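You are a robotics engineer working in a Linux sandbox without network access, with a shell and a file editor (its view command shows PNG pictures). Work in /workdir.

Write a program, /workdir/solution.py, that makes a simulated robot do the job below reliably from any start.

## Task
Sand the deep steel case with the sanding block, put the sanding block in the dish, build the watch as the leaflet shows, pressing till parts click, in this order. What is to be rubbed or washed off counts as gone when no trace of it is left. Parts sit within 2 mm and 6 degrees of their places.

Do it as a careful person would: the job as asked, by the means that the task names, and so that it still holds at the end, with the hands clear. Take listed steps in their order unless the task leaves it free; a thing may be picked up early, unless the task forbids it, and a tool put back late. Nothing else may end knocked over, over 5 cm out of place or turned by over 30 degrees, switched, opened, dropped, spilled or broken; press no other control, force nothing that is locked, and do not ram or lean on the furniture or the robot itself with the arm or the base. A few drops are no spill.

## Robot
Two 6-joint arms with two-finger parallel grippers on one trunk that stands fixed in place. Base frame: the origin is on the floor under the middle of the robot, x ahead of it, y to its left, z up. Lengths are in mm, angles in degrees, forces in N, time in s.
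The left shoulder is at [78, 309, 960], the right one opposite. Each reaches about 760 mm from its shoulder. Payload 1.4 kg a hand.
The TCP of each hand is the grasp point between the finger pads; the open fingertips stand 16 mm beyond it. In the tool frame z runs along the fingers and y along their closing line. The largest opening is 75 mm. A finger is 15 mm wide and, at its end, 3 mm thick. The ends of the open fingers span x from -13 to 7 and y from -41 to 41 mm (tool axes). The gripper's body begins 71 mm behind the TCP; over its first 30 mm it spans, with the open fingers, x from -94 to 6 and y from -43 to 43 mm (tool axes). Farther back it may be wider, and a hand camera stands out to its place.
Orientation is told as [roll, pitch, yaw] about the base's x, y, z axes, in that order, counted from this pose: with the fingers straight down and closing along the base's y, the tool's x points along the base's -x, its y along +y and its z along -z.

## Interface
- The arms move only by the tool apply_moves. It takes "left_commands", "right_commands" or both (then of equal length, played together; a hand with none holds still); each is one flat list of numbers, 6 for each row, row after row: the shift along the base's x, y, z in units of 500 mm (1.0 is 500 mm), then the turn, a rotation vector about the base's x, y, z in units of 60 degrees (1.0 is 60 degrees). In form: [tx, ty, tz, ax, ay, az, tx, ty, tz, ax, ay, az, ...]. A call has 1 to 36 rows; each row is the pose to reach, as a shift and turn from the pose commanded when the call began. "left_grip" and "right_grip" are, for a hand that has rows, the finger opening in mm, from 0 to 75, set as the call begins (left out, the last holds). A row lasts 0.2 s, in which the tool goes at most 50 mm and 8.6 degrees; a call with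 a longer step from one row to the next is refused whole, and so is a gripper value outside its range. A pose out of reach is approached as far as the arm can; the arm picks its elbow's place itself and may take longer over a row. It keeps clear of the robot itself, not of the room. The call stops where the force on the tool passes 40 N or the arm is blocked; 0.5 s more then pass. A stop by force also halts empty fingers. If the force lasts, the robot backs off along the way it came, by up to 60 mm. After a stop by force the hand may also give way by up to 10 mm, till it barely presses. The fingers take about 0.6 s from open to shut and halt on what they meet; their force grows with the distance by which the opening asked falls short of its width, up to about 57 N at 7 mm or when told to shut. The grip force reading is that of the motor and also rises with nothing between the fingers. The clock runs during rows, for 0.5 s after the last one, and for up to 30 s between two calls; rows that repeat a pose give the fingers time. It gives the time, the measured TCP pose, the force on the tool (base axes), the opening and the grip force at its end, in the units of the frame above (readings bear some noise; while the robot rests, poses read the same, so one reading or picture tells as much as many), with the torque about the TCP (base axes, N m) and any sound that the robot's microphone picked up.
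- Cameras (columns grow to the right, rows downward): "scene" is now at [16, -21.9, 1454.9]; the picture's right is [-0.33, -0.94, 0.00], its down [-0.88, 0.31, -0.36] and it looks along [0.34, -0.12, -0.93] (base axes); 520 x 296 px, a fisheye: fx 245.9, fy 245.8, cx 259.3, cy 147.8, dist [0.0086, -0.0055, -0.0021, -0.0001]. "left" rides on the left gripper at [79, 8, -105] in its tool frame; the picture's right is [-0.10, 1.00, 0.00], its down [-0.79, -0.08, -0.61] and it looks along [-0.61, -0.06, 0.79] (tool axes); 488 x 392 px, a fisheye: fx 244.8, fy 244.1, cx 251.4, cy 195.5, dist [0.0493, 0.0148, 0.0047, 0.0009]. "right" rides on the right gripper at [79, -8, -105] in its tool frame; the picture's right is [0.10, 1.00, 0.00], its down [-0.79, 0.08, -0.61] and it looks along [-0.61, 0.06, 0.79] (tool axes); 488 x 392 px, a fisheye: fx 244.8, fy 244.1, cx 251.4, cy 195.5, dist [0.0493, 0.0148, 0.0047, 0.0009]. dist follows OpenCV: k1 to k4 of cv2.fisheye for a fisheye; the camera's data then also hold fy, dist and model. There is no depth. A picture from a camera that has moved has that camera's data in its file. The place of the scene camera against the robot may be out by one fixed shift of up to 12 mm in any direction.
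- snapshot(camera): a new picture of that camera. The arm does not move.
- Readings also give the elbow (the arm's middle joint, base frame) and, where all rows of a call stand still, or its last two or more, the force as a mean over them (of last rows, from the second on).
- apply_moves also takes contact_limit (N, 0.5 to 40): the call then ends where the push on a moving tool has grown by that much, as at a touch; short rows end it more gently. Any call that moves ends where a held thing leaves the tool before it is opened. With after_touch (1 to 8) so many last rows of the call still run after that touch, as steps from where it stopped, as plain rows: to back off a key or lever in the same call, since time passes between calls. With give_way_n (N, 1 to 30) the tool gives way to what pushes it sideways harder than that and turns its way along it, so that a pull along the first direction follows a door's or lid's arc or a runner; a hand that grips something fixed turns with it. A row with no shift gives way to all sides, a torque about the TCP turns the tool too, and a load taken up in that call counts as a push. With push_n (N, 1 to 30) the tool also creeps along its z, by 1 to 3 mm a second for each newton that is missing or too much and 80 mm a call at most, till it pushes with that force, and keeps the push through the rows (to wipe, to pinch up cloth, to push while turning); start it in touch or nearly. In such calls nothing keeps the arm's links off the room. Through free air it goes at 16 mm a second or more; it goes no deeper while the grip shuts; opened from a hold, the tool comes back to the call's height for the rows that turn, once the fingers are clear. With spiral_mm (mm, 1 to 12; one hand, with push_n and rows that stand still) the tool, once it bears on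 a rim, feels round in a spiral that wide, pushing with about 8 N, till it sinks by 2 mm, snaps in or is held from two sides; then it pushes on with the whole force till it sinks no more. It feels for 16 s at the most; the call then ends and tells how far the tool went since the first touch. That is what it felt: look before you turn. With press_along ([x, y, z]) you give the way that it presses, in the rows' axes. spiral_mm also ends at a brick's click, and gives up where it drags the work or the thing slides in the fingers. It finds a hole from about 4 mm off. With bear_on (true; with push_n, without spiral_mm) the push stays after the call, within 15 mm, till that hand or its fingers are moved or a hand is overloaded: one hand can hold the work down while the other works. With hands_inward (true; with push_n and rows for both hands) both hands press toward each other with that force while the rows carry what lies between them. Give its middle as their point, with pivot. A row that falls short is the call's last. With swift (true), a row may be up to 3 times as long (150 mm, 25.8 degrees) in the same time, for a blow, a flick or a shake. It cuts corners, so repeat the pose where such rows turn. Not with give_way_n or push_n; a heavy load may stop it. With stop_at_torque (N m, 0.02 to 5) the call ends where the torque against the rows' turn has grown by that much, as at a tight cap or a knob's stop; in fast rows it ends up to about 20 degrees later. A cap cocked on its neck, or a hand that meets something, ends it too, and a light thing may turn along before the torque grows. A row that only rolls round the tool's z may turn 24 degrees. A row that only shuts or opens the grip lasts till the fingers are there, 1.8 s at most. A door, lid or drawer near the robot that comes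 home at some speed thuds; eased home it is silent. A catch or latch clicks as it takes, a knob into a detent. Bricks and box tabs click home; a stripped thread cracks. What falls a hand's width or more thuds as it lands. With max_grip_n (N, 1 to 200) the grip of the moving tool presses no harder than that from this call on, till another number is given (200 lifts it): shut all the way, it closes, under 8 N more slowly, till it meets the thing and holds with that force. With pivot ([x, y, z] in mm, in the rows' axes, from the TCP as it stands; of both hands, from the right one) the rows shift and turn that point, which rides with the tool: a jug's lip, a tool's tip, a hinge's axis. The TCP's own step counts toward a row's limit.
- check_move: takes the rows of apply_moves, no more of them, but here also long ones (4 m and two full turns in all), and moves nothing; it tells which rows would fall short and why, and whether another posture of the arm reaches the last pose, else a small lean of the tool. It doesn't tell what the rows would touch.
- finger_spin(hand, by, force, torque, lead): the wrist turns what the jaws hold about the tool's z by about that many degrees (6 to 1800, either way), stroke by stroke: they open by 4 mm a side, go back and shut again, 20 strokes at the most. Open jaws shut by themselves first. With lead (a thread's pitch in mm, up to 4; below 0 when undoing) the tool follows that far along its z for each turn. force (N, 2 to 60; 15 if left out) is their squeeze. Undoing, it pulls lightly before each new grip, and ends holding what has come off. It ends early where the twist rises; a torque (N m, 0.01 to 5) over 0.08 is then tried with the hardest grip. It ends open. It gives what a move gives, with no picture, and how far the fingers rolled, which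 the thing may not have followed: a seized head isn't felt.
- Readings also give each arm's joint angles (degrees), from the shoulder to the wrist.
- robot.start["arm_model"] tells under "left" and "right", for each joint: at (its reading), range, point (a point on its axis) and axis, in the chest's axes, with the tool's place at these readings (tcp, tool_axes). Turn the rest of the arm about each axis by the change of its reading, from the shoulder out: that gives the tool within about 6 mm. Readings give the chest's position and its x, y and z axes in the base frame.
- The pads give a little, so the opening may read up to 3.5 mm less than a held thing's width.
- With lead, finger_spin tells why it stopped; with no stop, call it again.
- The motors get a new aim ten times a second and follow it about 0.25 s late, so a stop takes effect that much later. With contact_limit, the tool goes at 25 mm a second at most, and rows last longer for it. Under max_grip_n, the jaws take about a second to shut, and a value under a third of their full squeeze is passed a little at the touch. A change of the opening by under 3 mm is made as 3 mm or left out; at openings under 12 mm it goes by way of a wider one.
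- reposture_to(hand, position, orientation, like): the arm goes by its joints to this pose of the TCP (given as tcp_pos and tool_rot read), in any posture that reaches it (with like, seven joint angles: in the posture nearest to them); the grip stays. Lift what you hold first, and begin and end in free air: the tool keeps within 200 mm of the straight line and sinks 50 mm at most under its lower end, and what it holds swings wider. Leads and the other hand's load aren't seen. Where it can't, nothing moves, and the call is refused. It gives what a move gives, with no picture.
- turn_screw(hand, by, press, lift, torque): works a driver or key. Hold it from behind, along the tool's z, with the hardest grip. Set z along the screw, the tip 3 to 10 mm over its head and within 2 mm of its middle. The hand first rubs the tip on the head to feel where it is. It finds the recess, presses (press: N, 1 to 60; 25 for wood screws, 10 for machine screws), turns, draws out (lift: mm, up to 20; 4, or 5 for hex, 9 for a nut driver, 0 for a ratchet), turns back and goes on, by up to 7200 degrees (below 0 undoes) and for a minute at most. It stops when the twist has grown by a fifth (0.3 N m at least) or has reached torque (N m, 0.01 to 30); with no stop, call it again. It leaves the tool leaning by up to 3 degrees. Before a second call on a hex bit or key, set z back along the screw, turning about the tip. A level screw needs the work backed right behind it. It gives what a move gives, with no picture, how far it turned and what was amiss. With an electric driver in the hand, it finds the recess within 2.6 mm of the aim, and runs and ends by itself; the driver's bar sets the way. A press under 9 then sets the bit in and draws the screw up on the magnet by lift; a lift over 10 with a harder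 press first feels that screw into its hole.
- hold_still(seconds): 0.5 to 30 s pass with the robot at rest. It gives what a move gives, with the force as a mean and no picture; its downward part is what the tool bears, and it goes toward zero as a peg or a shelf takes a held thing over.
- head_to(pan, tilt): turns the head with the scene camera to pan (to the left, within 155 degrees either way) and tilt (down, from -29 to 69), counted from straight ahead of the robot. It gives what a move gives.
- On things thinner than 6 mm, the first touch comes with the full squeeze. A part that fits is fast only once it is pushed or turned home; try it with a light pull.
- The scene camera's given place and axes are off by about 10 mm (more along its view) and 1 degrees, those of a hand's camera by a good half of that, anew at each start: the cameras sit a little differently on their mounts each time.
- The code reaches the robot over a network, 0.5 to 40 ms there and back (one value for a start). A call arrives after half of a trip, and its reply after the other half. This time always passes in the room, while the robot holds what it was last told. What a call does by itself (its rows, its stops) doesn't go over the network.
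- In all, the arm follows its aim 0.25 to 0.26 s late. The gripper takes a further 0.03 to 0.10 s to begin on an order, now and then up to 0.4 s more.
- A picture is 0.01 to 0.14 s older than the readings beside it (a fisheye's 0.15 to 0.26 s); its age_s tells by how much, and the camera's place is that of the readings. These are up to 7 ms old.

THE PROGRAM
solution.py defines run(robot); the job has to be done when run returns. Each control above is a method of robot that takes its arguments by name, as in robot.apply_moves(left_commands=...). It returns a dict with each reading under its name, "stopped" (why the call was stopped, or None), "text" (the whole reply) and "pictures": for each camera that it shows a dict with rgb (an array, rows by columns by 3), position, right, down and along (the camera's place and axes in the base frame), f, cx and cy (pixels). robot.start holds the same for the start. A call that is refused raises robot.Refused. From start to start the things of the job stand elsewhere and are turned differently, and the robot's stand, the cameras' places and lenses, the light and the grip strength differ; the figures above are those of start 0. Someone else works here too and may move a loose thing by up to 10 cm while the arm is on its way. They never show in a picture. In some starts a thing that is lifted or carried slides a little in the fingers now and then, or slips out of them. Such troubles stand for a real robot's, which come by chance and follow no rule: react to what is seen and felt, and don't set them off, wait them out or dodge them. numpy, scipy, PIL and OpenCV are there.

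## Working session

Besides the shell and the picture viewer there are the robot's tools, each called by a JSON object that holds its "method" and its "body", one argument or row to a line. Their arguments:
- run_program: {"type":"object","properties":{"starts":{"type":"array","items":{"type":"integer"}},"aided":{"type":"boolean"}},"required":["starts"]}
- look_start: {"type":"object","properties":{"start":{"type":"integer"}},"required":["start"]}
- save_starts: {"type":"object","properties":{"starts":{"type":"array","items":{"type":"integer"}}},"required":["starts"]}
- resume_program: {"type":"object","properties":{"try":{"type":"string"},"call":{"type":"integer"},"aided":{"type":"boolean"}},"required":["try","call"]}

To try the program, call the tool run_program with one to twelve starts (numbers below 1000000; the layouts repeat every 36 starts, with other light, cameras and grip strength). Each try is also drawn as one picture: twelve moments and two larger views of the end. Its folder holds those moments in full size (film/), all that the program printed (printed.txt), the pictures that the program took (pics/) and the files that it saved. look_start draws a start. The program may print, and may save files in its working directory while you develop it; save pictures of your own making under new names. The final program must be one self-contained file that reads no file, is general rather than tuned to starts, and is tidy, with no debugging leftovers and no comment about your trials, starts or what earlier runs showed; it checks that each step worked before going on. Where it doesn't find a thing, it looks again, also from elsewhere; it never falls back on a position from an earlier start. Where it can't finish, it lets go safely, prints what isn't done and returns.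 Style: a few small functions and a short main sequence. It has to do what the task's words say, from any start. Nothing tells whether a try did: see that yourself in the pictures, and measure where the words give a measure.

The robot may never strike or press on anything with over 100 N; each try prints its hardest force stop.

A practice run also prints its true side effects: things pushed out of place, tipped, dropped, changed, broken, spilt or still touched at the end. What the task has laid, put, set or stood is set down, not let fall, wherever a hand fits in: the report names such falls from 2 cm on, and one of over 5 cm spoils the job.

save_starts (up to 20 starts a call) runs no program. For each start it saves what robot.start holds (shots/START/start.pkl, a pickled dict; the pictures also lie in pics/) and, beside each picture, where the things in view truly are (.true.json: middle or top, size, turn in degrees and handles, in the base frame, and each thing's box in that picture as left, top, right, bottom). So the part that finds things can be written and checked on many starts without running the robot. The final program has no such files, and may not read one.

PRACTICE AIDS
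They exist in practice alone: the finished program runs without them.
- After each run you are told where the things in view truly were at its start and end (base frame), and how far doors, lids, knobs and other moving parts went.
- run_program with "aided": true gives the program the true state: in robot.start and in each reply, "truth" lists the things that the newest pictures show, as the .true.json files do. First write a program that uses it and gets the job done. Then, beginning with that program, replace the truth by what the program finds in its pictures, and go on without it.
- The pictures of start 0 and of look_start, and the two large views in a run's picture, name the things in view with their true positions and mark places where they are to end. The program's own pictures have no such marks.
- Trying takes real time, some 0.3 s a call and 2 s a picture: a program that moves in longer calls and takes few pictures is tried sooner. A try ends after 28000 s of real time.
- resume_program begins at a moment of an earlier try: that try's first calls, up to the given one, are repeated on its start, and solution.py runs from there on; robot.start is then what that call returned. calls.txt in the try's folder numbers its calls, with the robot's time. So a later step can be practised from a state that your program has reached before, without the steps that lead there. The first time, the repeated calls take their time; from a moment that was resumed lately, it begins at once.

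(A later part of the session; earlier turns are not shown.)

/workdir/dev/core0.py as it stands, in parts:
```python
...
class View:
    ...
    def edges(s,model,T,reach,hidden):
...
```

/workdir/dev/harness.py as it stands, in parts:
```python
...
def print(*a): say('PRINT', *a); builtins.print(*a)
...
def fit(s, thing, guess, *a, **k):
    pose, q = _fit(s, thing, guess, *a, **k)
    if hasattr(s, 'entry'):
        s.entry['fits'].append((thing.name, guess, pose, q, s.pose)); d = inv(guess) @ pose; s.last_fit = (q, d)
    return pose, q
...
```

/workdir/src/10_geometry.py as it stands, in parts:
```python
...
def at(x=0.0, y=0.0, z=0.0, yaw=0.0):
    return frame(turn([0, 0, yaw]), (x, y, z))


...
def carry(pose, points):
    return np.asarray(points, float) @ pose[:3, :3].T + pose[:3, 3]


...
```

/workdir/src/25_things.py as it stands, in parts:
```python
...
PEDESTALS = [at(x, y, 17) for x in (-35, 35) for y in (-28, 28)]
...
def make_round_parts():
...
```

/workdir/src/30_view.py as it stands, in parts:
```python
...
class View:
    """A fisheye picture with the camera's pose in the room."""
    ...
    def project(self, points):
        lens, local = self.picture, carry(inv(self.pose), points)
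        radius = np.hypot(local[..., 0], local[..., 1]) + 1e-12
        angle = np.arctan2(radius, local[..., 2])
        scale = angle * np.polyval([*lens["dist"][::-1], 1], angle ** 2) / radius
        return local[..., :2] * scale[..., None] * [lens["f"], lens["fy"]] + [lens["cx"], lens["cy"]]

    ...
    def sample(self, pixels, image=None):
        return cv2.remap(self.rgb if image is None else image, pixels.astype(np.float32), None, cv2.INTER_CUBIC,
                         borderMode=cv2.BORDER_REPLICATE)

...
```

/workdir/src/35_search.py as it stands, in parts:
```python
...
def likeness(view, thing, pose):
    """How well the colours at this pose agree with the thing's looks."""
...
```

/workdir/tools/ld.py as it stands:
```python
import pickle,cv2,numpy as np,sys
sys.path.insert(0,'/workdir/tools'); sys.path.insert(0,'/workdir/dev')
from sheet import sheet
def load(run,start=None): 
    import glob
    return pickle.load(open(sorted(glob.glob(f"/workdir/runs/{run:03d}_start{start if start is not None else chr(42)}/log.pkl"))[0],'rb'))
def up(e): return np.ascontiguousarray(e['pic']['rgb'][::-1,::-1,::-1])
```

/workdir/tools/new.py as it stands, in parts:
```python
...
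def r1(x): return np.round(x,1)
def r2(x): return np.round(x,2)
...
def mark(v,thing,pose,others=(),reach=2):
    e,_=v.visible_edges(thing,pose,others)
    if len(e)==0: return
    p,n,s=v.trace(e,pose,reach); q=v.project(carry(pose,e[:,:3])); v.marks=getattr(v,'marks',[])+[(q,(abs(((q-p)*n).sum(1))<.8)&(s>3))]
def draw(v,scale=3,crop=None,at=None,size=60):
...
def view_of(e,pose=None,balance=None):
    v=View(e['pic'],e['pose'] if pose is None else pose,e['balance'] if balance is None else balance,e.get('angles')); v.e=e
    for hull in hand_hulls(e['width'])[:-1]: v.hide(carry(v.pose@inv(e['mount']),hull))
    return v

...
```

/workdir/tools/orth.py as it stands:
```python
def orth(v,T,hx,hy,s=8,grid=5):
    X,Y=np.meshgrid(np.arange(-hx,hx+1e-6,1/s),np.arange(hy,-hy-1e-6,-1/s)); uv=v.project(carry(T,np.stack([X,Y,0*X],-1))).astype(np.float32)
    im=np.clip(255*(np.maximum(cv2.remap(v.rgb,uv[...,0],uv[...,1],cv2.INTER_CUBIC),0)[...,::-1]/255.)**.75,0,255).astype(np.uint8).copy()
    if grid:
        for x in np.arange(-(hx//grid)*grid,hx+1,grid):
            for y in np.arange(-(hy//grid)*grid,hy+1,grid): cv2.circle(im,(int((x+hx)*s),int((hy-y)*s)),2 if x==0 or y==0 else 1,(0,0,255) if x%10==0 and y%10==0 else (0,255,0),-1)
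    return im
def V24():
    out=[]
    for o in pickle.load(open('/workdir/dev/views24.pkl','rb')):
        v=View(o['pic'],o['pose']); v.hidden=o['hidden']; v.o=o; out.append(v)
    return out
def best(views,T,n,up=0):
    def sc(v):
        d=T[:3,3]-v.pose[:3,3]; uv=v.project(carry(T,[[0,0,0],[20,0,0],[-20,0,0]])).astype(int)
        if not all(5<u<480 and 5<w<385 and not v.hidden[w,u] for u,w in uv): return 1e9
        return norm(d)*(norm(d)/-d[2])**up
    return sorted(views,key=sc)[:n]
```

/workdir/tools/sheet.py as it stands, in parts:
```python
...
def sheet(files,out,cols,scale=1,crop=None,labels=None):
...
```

```bash
cd /workdir; cat tools/new.py
```

```text
import sys,glob; sys.path.insert(0,'/workdir/tools')
from ld import *
for _f in sorted(glob.glob('/workdir/src/*.py')): exec(compile(open(_f).read(),_f,'exec'))
np.set_printoptions(linewidth=200,suppress=True)
def r1(x): return np.round(x,1)
def r2(x): return np.round(x,2)
exec(open('/workdir/tools/orth.py').read())
def table_gain(rgb):
    c=rgb[:200].reshape(-1,3).astype(float); c=c[c.sum(1)>150]; b=(c[:,2]-c[:,0])/c.sum(1); return TABLE_COLOUR/np.median(c[b>np.percentile(b,75)],0)
def V24():
    out=[]; G={}
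    O=pickle.load(open('/workdir/dev/views24.pkl','rb'))
    for o in O: G.setdefault((o['start'],o['side']),[]).append(table_gain(o['pic']['rgb']))
    for o in O:
        v=View(o['pic'],o['pose'],np.median(G[o['start'],o['side']],0)); v.hidden|=o['hidden']; v.o=o; out.append(v)
    return out
def mark(v,thing,pose,others=(),reach=2):
    e,_=v.visible_edges(thing,pose,others)
    if len(e)==0: return
    p,n,s=v.trace(e,pose,reach); q=v.project(carry(pose,e[:,:3])); v.marks=getattr(v,'marks',[])+[(q,(abs(((q-p)*n).sum(1))<.8)&(s>3))]
def draw(v,scale=3,crop=None,at=None,size=60):
    im=cv2.resize(np.clip(255*(v.rgb[...,::-1]/255.)**.75,0,255).astype(np.uint8),None,fx=scale,fy=scale,interpolation=cv2.INTER_CUBIC)
    for q,good in getattr(v,'marks',[]):
        for a,g in zip(q,good): cv2.circle(im,tuple(np.round((a+.5)*scale-.5).astype(int)),1 if scale>2.4 else 0,(0,255,0) if g else (0,0,255),-1)
    if at is not None:
        c=v.project(at[:3,3]); im=cv2.getRectSubPix(im,(int(2*size*scale),int(1.6*size*scale)),tuple(float(a) for a in np.round((c+.5)*scale-.5)))
    im=im[::-1,::-1]
    if crop: im=im[int(crop[1]*scale):int(crop[3]*scale),int(crop[0]*scale):int(crop[2]*scale)]
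    return im.copy()
def tune(views,build,p0,sig={},free=None,rounds=(3,2,2),dflt=1.5):
    """fit shape parameters; each view has .T (thing pose), optional .others; free = per-view spread of the pose"""
    keys=list(p0); x0=np.array([p0[k] for k in keys],float); x=x0.copy(); S=np.array([sig.get(k,dflt) for k in keys]); D=lambda x:dict(zip(keys,x))
    for v in views: v.d=np.zeros(6)
    P=lambda v,d:v.T@frame(turn(d[3:]),d[:3]); F=np.array(free if free else [1e-3]*6,float)**-2
    for reach in rounds:
        t=build(D(x)); ts=[build(D(x+1e-4*e)) for e in np.eye(len(x))]; dP=np.array([(u.edges[:,:3]-t.edges[:,:3])/1e-4 for u in ts])
        t.edges=np.c_[t.edges]; index={tuple(r):i for i,r in enumerate(t.edges)}; xb=x.copy(); obs=[]
        for v in views:
            e,_=v.visible_edges(t,P(v,v.d),getattr(v,'others',()))
            obs.append((np.array([index[tuple(r)] for r in e]),*v.trace(e,P(v,v.d),reach)) if len(e)>5 else None)
        for it in range(4):
            H=np.diag(S**-2.); g=(x-x0)/S**2; back=[]; R=[]; W=[]
            for v,o in zip(views,obs):
                if o is None: back.append(None); continue
                idx,uv,n,st=o; X=t.edges[idx,:3]+np.tensordot(x-xb,dP[:,idx],1); res=lambda X,d:((v.project(carry(P(v,d),X))-uv)*n).sum(1); r=res(X,v.d)
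                Jp=np.array([(res(X+.01*d[idx],v.d)-r)/.01 for d in dP]).T; Jc=np.array([(res(X,v.d+1e-3*e)-r)/1e-3 for e in np.eye(6)]).T
                w=np.clip(st/8,0,1)**2/(1+(4*r/reach)**2)**2*4/reach**2
                A=Jc.T@(w[:,None]*Jc)+np.diag(F); B=Jc.T@(w[:,None]*Jp); a=Jc.T@(w*r)+F*v.d; Ai=inv(A)
                H+=Jp.T@(w[:,None]*Jp)-B.T@Ai@B; g+=Jp.T@(w*r)-B.T@Ai@a; back.append((Ai,B,a)); R+=list(abs(r)); W+=list((abs(r)<.8)&(st>3))
            dx=-np.linalg.solve(H,g); x+=dx
            for v,b in zip(views,back):
                if b: v.d=v.d-b[0]@(b[2]+b[1]@dx)
    print(t.name,len(views),'med',r2(np.median(R)),'q',r2(np.mean(W)),' '.join(f'{k}={a:.2f}({b:.2f})' for k,a,b in zip(keys,x,np.sqrt(np.diag(inv(H))))))
    t=build(D(x))
    for v in views: v.marks=[]; v.fitted=P(v,v.d); mark(v,t,v.fitted,getattr(v,'others',()))
    return D(x)
NAMES={'holder':'deep steel case','case':'deep steel case','parts board':'watch parts board','dial':'dial movement','glass':'domed watch glass','bezel':'fluted bezel'}
def true_pose(name,T):
    t=T.get(NAMES.get(name,name))
    if t is None or 'centre' not in t: return None
    x,y,z=t['centre']; yaw=t.get('yaw',0); foot=t['foot_top_z'][0]
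    if name=='holder': return at(x-2.2,y,740,0)
    if name=='case': return at(x,y,761.7,yaw+90)@at(-2.2)
    if name=='tail strap': return at(x,y,z-1.8,yaw)@at(-56.7)
    if name=='buckle strap': return at(x,y,z-2,yaw+180)@at(-42.7)
    if name=='dial': return at(x,y,foot,yaw+90)
    return at(x,y,foot,yaw)
def merged(L):
    T={}
    for e in L: T.update(e['truth'])
    return T
def view_of(e,pose=None,balance=None):
    v=View(e['pic'],e['pose'] if pose is None else pose,e['balance'] if balance is None else balance,e.get('angles')); v.e=e
    for hull in hand_hulls(e['width'])[:-1]: v.hide(carry(v.pose@inv(e['mount']),hull))
    return v

_START0=pickle.load(open('/workdir/shots/0/start.pkl','rb'))
def fake_arm(side,mount):
    f=Arm.find_mount; Arm.find_mount=lambda s,p:mount
    a=Arm(type('R',(),{'start':_START0}),side); Arm.find_mount=f; return a
```

```bash
cd /workdir; python3 - <<'E'
exec(open('/workdir/tools/new.py').read())
L=load(17,24)
sheet([L[i]['pic']['rgb'][::-1,::-1] for i in (2,17,18,19)],'/tmp/a.png',2,1.6,[str(i) for i in (2,17,18,19)])
E
```

```text
Traceback (most recent call last):
  File "<stdin>", line 3, in <module>
  File "/workdir/tools/sheet.py", line 6, in sheet
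    if crop: im=im[crop[1]:crop[3],crop[0]:crop[2]]
                ~~^^^^^^^^^^^^^^^^^^^^^^^^^^^^^^^^^
TypeError: slice indices must be integers or None or have an __index__ method
```

View /tmp/a.png

```text
The path /tmp/a.png does not exist. Please provide a valid path.
```

```bash
cd /workdir; cat tools/sheet.py tools/ld.py tools/orth.py; python3 - <<'E'
exec(open('/workdir/tools/new.py').read())
L=load(17,24)
sheet([L[i]['pic']['rgb'][::-1,::-1,::-1] for i in (2,17,18,19)],'/tmp/a.png',2,1.6,labels=[str(i) for i in (2,17,18,19)])
E
```

```text
import sys, cv2, numpy as np
def sheet(files,out,cols,scale=1,crop=None,labels=None):
    ims=[]
    for i,f in enumerate(files):
        im=cv2.imread(f) if isinstance(f,str) else f
        if crop: im=im[crop[1]:crop[3],crop[0]:crop[2]]
        if scale!=1: im=cv2.resize(im,None,fx=scale,fy=scale,interpolation=cv2.INTER_CUBIC if scale>1 else cv2.INTER_AREA)
        im=im.copy()
        lab=labels[i] if labels else (f[-28:] if isinstance(f,str) else '')
        cv2.putText(im,lab,(3,12),cv2.FONT_HERSHEY_SIMPLEX,0.42,(0,0,255),1)
        ims.append(im)
    h=max(i.shape[0] for i in ims); w=max(i.shape[1] for i in ims)
    rows=(len(ims)+cols-1)//cols
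    S=np.zeros((rows*h,cols*w,3),np.uint8)
    for k,i in enumerate(ims):
        S[(k//cols)*h:(k//cols)*h+i.shape[0],(k%cols)*w:(k%cols)*w+i.shape[1]]=i
    cv2.imwrite(out,S)
if __name__=='__main__':
    out,cols,scale=sys.argv[1],int(sys.argv[2]),float(sys.argv[3])
    a=sys.argv[4:]; crop=None
    if a[0].startswith('crop='): crop=[int(x) for x in a[0][5:].split(',')]; a=a[1:]
    sheet(a,out,cols,scale,crop)
import pickle,cv2,numpy as np,sys
sys.path.insert(0,'/workdir/tools'); sys.path.insert(0,'/workdir/dev')
from sheet import sheet
def load(run,start=None): 
    import glob
    return pickle.load(open(sorted(glob.glob(f"/workdir/runs/{run:03d}_start{start if start is not None else chr(42)}/log.pkl"))[0],'rb'))
def up(e): return np.ascontiguousarray(e['pic']['rgb'][::-1,::-1,::-1])
def orth(v,T,hx,hy,s=8,grid=5):
    X,Y=np.meshgrid(np.arange(-hx,hx+1e-6,1/s),np.arange(hy,-hy-1e-6,-1/s)); uv=v.project(carry(T,np.stack([X,Y,0*X],-1))).astype(np.float32)
    im=np.clip(255*(np.maximum(cv2.remap(v.rgb,uv[...,0],uv[...,1],cv2.INTER_CUBIC),0)[...,::-1]/255.)**.75,0,255).astype(np.uint8).copy()
    if grid:
        for x in np.arange(-(hx//grid)*grid,hx+1,grid):
            for y in np.arange(-(hy//grid)*grid,hy+1,grid): cv2.circle(im,(int((x+hx)*s),int((hy-y)*s)),2 if x==0 or y==0 else 1,(0,0,255) if x%10==0 and y%10==0 else (0,255,0),-1)
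    return im
def V24():
    out=[]
    for o in pickle.load(open('/workdir/dev/views24.pkl','rb')):
        v=View(o['pic'],o['pose']); v.hidden=o['hidden']; v.o=o; out.append(v)
    return out
def best(views,T,n,up=0):
    def sc(v):
        d=T[:3,3]-v.pose[:3,3]; uv=v.project(carry(T,[[0,0,0],[20,0,0],[-20,0,0]])).astype(int)
        if not all(5<u<480 and 5<w<385 and not v.hidden[w,u] for u,w in uv): return 1e9
        return norm(d)*(norm(d)/-d[2])**up
    return sorted(views,key=sc)[:n]
```

View /tmp/a.png

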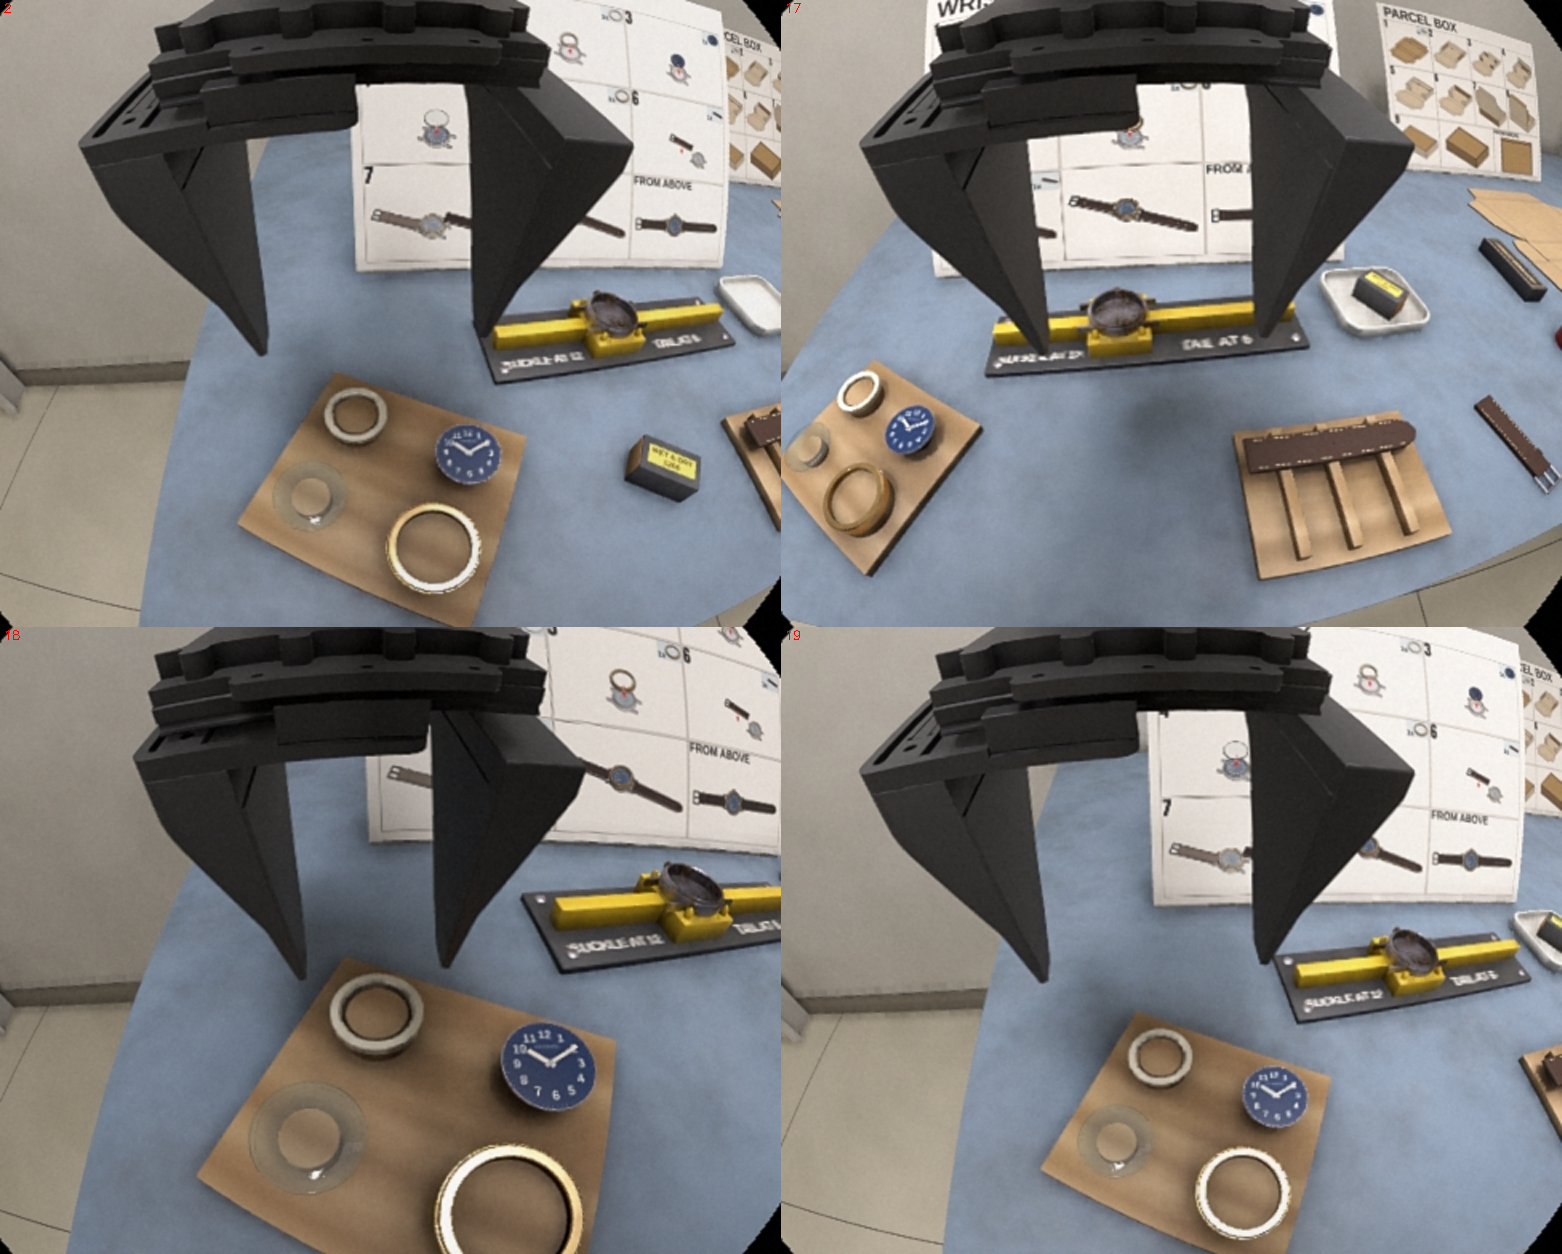

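```bash
cd /workdir; python3 - <<'E'
exec(open('/workdir/tools/new.py').read())
L=load(17,24)
parts=make_round_parts()
for i in (1,2,3,17,18,19):
    e=L[i]; v=view_of(e); 
    B=[f for f in e['fits'] if f[0]=='parts board']
    board=max(B,key=lambda f:f[3])[2] if B else L[17]['things']['parts board']
    for p in parts:
        out=[]
        for ped in PEDESTALS:
            pose,q=v.fit(p,board@ped,(4,4,.3,.2,.2,.01),(8,5,3,2,2))
            out.append((r2(q),r2(likeness(v,p,pose))))
        print(i,p.name,*[f'{a:.2f}/{b:.2f}' for a,b in out])
E
```

```text
1 movement ring 0.00/0.00 0.00/0.00 1.00/0.75 0.00/0.00
1 dial 0.00/0.00 0.00/0.00 0.36/0.01 0.00/0.00
1 glass 0.00/0.00 0.00/0.00 0.18/0.15 0.00/0.00
1 bezel 0.00/0.00 0.00/0.00 0.43/0.60 0.00/0.00
2 movement ring 0.25/0.00 0.16/0.21 1.00/0.07 0.29/0.05
2 dial 1.00/0.89 0.48/0.00 0.21/0.00 0.19/0.00
2 glass 0.50/0.02 0.44/0.02 0.38/0.73 0.33/0.47
2 bezel 0.31/0.61 0.90/0.24 0.17/0.41 0.22/0.66
3 movement ring 0.33/0.00 0.26/0.00 1.00/0.90 0.32/0.01
3 dial 1.00/0.93 0.54/0.00 0.40/0.00 0.40/0.00
3 glass 0.42/0.00 0.60/0.01 0.33/0.19 0.50/0.43
3 bezel 0.41/0.36 0.62/0.77 0.34/0.32 0.41/0.68
17 movement ring 0.32/0.00 0.30/0.00 1.00/0.98 0.47/0.04
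17 dial 1.00/0.96 0.50/0.00 0.25/0.00 0.14/0.01
17 glass 0.52/0.00 0.56/0.01 0.79/0.07 0.78/0.38
17 bezel 0.34/0.45 0.72/0.72 0.24/0.24 0.38/0.38
18 movement ring 0.25/0.00 0.28/0.00 0.92/0.06 0.25/0.01
18 dial 1.00/0.97 0.53/0.00 0.17/0.01 0.25/0.01
18 glass 0.35/0.00 0.53/0.01 0.33/0.45 0.35/0.27
18 bezel 0.32/0.58 0.82/0.22 0.20/0.36 0.21/0.83
19 movement ring 0.27/0.00 0.19/0.30 0.99/0.21 0.29/0.06
19 dial 1.00/0.86 0.50/0.00 0.19/0.00 0.29/0.00
19 glass 0.52/0.04 0.40/0.06 0.40/0.73 0.38/0.59
19 bezel 0.33/0.63 0.88/0.00 0.31/0.52 0.23/0.75
```

```bash
cd /workdir; python3 - <<'E'
exec(open('/workdir/tools/new.py').read())
L=load(17,24)
parts=make_round_parts(); ims=[]
for i in (2,18,19):
    e=L[i]; v=view_of(e); 
    B=[f for f in e['fits'] if f[0]=='parts board']
    board=max(B,key=lambda f:f[3])[2] if B else L[17]['things']['parts board']
    T=board@PEDESTALS[3]
    ims.append(draw(v,6,at=T,size=48))
    pose,q=v.fit(parts[2],T,(4,4,.3,.2,.2,.01),(8,5,3,2,2)); print(q,r1((inv(T)@pose)[:3,3]))
    mark(v,parts[2],T); ims.append(draw(v,6,at=T,size=48))
sheet(ims[::2]+ims[1::2],'/tmp/a.png',3)
E
```

```text
0.3333333333333333 [ 1.6  0.7 -0. ]
0.3541666666666667 [-1.1  0.8 -0. ]
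0.375 [-1.   1.5 -0. ]
```

View /tmp/a.png

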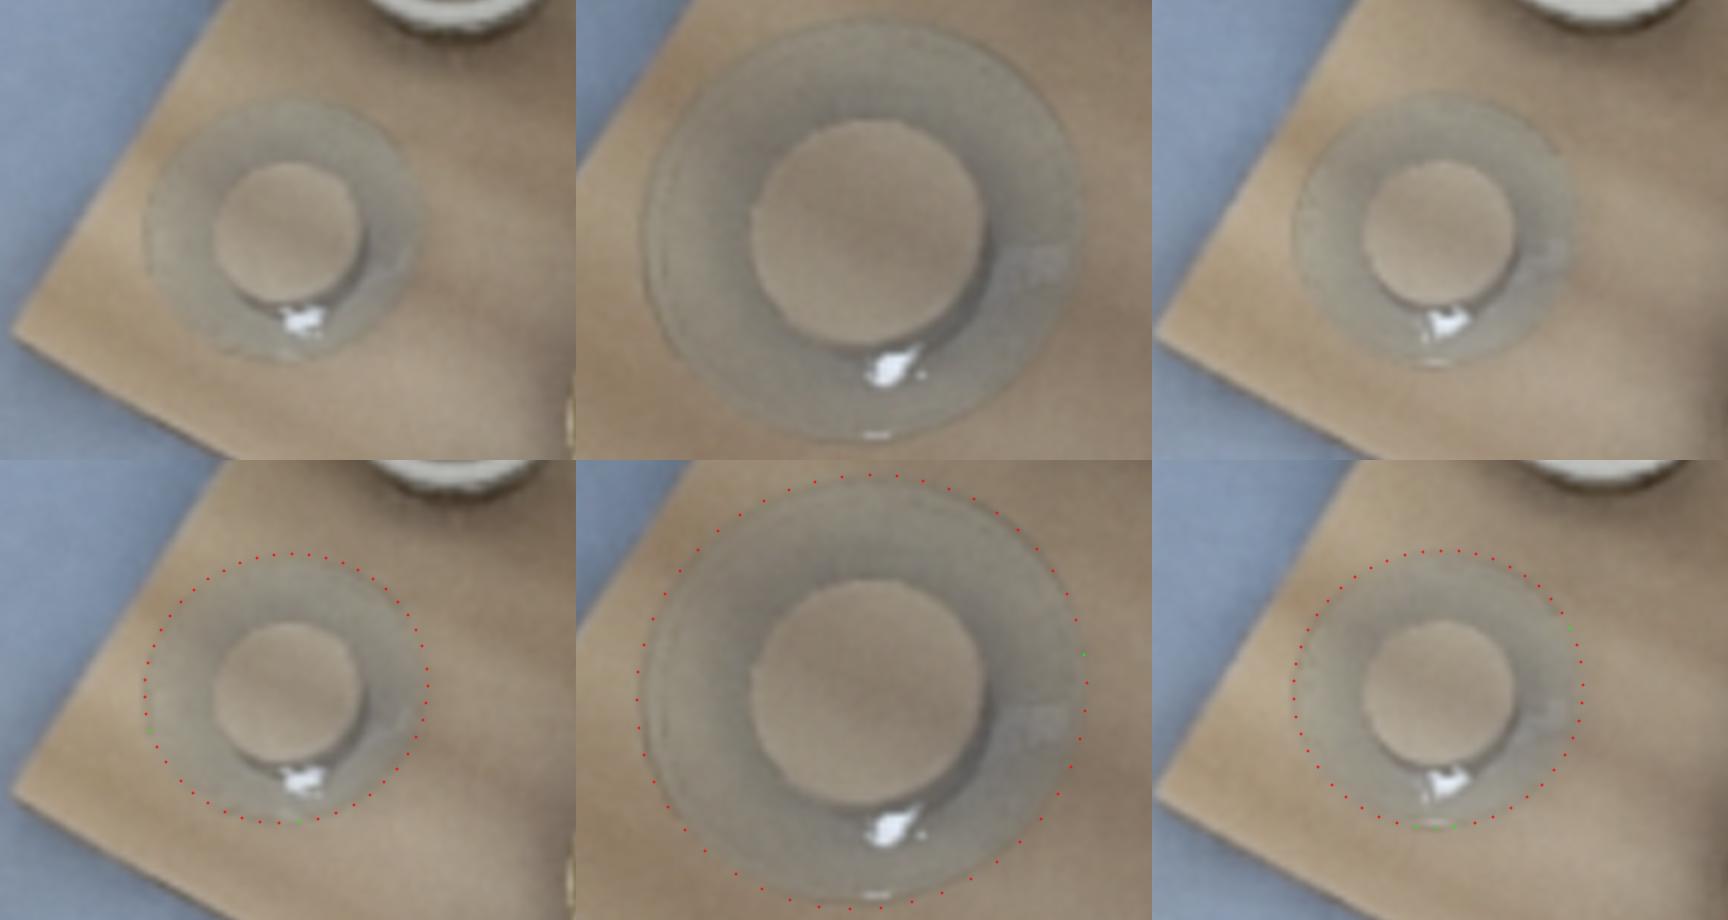

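```bash
cd /workdir; python3 - <<'E'
exec(open('/workdir/tools/new.py').read())
L=load(17,24)
def prof(v,T,z):
    r=np.arange(16,24,.25); a=np.radians(np.arange(0,360,3))
    P=np.dstack([r[None]*np.cos(a)[:,None],r[None]*np.sin(a)[:,None],np.full((len(a),len(r)),z)])
    return r,v.sample(v.project(carry(T,P)))
for i in (2,18,19):
    e=L[i]; v=view_of(e); 
    B=[f for f in e['fits'] if f[0]=='parts board']
    board=max(B,key=lambda f:f[3])[2] if B else L[17]['things']['parts board']
    T=board@PEDESTALS[3]
    best=max(((x,y) for x in np.arange(-2,2.1,.2) for y in np.arange(-2,2.1,.2)),key=lambda d:np.diff((prof(v,T@at(*d),1)[1].mean(0)@[1,0,-1])).max())
    r,p=prof(v,T@at(*best),1); print(i,r1(best), r1(T[2,3]-740))
    for k in range(6,len(r)-4,2): print('  ',r[k],r1(p[:,k].mean(0)), r1(p[:,k].mean(0)@[1,0,-1]))
E
```

```text
2 [ 1.  -0.2] 17.5
   17.5 [123.3 117.5 104.2] 19.1
   18.0 [123.7 117.6 103.8] 19.9
   18.5 [124.2 117.8 103.4] 20.8
   19.0 [124.6 117.5 102.5] 22.0
   19.5 [124.3 116.1 100.2] 24.1
   20.0 [124.1 114.2  97. ] 27.1
   20.5 [125.7 113.8  95.1] 30.7
   21.0 [129.3 115.5  95.4] 33.9
   21.5 [132.8 117.6  96.2] 36.6
   22.0 [134.8 118.5  96.2] 38.6
   22.5 [135.5 118.5  95.6] 39.9
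18 [ 0.6 -0.6] 15.6
   17.5 [110.2 103.7  91.5] 18.7
   18.0 [110.  103.3  90.7] 19.3
   18.5 [110.  103.2  90.3] 19.7
   19.0 [111.  104.2  91.1] 19.9
   19.5 [111.8 104.5  91.2] 20.6
   20.0 [110.7 101.7  87.4] 23.3
   20.5 [109.5  97.7  81.5] 28.0
   21.0 [115.3 101.1  83. ] 32.3
   21.5 [120.  103.9  84.4] 35.5
   22.0 [120.9 103.9  83.6] 37.3
   22.5 [121.3 103.7  83.2] 38.1
19 [ 0.2 -0.2] 16.1
   17.5 [127.2 121.5 107.8] 19.4
   18.0 [127.4 121.5 107.4] 20.0
   18.5 [127.5 121.3 106.7] 20.8
   19.0 [128.1 121.1 105.9] 22.2
   19.5 [129.  120.5 104.5] 24.5
   20.0 [129.3 118.9 101.6] 27.7
   20.5 [130.1 117.7  98.8] 31.3
   21.0 [133.5 119.1  98.8] 34.6
   21.5 [137.5 121.6 100.3] 37.2
   22.0 [139.9 123.  100.7] 39.2
   22.5 [140.6 123.2 100.2] 40.4
```

```bash
cd /workdir; ls runs | tr '\n' ' '; cat > /tmp/g1.py <<'E'
exec(open('/workdir/tools/new.py').read())
import inspect
def make_trace(sig,sides,gain,chroma):
    def trace(self, edges, pose, reach):
        points = carry(pose, edges[:, :3])
        pixels = self.project(points)
        along, out = (self.project(points + .1 * edges[:, k:k + 3] @ pose[:3, :3].T) - pixels for k in (3, 12))
        along /= norm(along, axis=1)[:, None] + 1e-12
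        normal = along[:, ::-1] * [1, -1]
        normal *= np.sign((out * normal).sum(1))[:, None]
        steps = np.arange(-reach - 3.5, reach + 3.6, .5)
        line = pixels[:, None] + steps[:, None] * normal[:, None]
        profile = np.mean([self.sample(line + side * along[:, None]) for side in sides], 0)
        change = -2 * gaussian_filter1d(profile, sig, axis=1, order=1, mode="nearest")
        colour = edges[:, None, 15:]
        d=colour-profile
        if chroma==1: d=d-d.mean(2,keepdims=True)
        if chroma==2:
            g=profile.mean(2,keepdims=True); d=colour/colour.mean(2,keepdims=True)*g-profile
            change=-2*gaussian_filter1d(profile/g,sig,axis=1,order=1,mode='nearest')*130
        veiled = gain*d / (norm(d, axis=2, keepdims=True) + 10)
        score = (change * veiled).sum(2)
        peaks = np.maximum(score, 0) * (score >= np.roll(score, 1, 1)) * (score > np.roll(score, -1, 1))
        best = 6 + np.argmax((np.sqrt(peaks) * np.exp(-.5 * (steps / reach) ** 2))[:, 6:-6], 1)
        rows = np.arange(len(best))
        before, peak, after = (score[rows, best + k] for k in (-1, 0, 1))
        fine = np.clip(.5 * (before - after) / np.minimum(before - 2 * peak + after, -1e-6), -1, 1)
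        return pixels + (steps[best] + .5 * fine)[:, None] * normal, normal, peaks[rows, best]
    return trace
L=load(17,24); parts=make_round_parts(); g=parts[2]; C=[]
for i in (2,3,17,18,19):
    e=L[i]; v=view_of(e); B=[f for f in e['fits'] if f[0]=='parts board']
    board=max(B,key=lambda f:f[3])[2] if B else L[17]['things']['parts board']
    C.append((v,board))
for a in [(1,(-1.3,0,1.3),1,0),(1,(-1.3,0,1.3),2,1),(2,(-1.3,0,1.3),2,1),(2,(-1.3,0,1.3),2,2),(3,(-2,-1,0,1,2),2,2),(3,(-2,-1,0,1,2),3,2)]:
    View.trace=make_trace(*a); print(a)
    for v,board in C:
        R=[v.fit(g,board@p,(4,4,.3,.2,.2,.01),(8,5,3,2,2)) for p in PEDESTALS]
        print('   ',r2([q for _,q in R]),r1((inv(board@PEDESTALS[3])@R[3][0])[:3,3]))
E
python3 /tmp/g1.py
```

```text
003_start1 004_start24 005_start24 006_start24 007_start24 008_start24 009_start24 009_start3 010_start24 011_start24 013_start132 013_start24 013_start60 013_start96 014_start132 014_start24 014_start60 014_start96 015_start36 015_start37 015_start38 015_start39 015_start40 015_start41 015_start42 015_start43 015_start44 015_start45 015_start46 015_start47 016_start38 016_start40 016_start42 016_start45 016_start53 017_start24 (1, (-1.3, 0, 1.3), 1, 0)
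    [0.5  0.44 0.38 0.33] [ 1.6  0.7 -0. ]
    [0.45 0.6  0.27 0.5 ] [ 1.6 -0.9  0. ]
    [0.52 0.56 0.79 0.78] [0.1 0.2 0. ]
    [0.35 0.53 0.33 0.35] [-1.1  0.8 -0. ]
    [0.52 0.4  0.4  0.38] [-1.   1.5 -0. ]
(1, (-1.3, 0, 1.3), 2, 1)
    [0.5  0.46 0.4  0.9 ] [ 0.5 -0.1 -0. ]
    [0.59 0.44 0.48 0.62] [ 1.9 -1.1  0. ]
    [0.6  0.44 0.56 0.62] [-0.2 -0.1 -0. ]
    [0.38 0.59 0.29 0.67] [ 0.3 -0.5 -0. ]
    [0.46 0.5  0.4  0.9 ] [ 0.3  0.2 -0. ]
(2, (-1.3, 0, 1.3), 2, 1)
    [0.54 0.42 0.42 1.  ] [ 0.3  0.1 -0. ]
    [0.77 0.42 0.46 0.73] [ 1.6 -0.8  0. ]
    [0.73 0.4  0.54 0.68] [-0.5 -0.3 -0. ]
    [0.31 0.48 0.23 0.94] [ 0.2 -0.3 -0. ]
    [0.54 0.48 0.42 0.98] [ 0.   0.3 -0. ]
(2, (-1.3, 0, 1.3), 2, 2)
    [0.54 0.54 0.52 0.73] [ 0.7  0.  -0. ]
    [0.75 0.42 0.58 0.5 ] [ 2.7 -1.6  0. ]
    [0.73 0.4  0.69 0.52] [ 0.6 -0.4  0. ]
    [0.31 0.45 0.48 0.52] [ 0.4 -0.4 -0. ]
    [0.54 0.33 0.42 0.73] [ 0.4  0.2 -0. ]
(3, (-2, -1, 0, 1, 2), 2, 2)
    [0.62 0.56 0.5  0.83] [ 0.6  0.1 -0. ]
    [0.84 0.4  0.4  0.54] [ 2.1 -1.2  0. ]
    [0.77 0.4  0.48 0.57] [ 0.2 -0.4 -0. ]
    [0.33 0.45 0.44 0.62] [ 0.4 -0.4 -0. ]
    [0.6  0.35 0.46 0.79] [ 0.4  0.2 -0. ]
(3, (-2, -1, 0, 1, 2), 3, 2)
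    [0.62 0.56 0.5  0.83] [ 0.6  0.1 -0. ]
    [0.84 0.4  0.38 0.54] [ 2.2 -1.2  0. ]
    [0.77 0.4  0.48 0.6 ] [ 0.3 -0.4 -0. ]
    [0.33 0.45 0.44 0.62] [ 0.4 -0.4 -0. ]
    [0.6  0.35 0.46 0.79] [ 0.4  0.2 -0. ]
```

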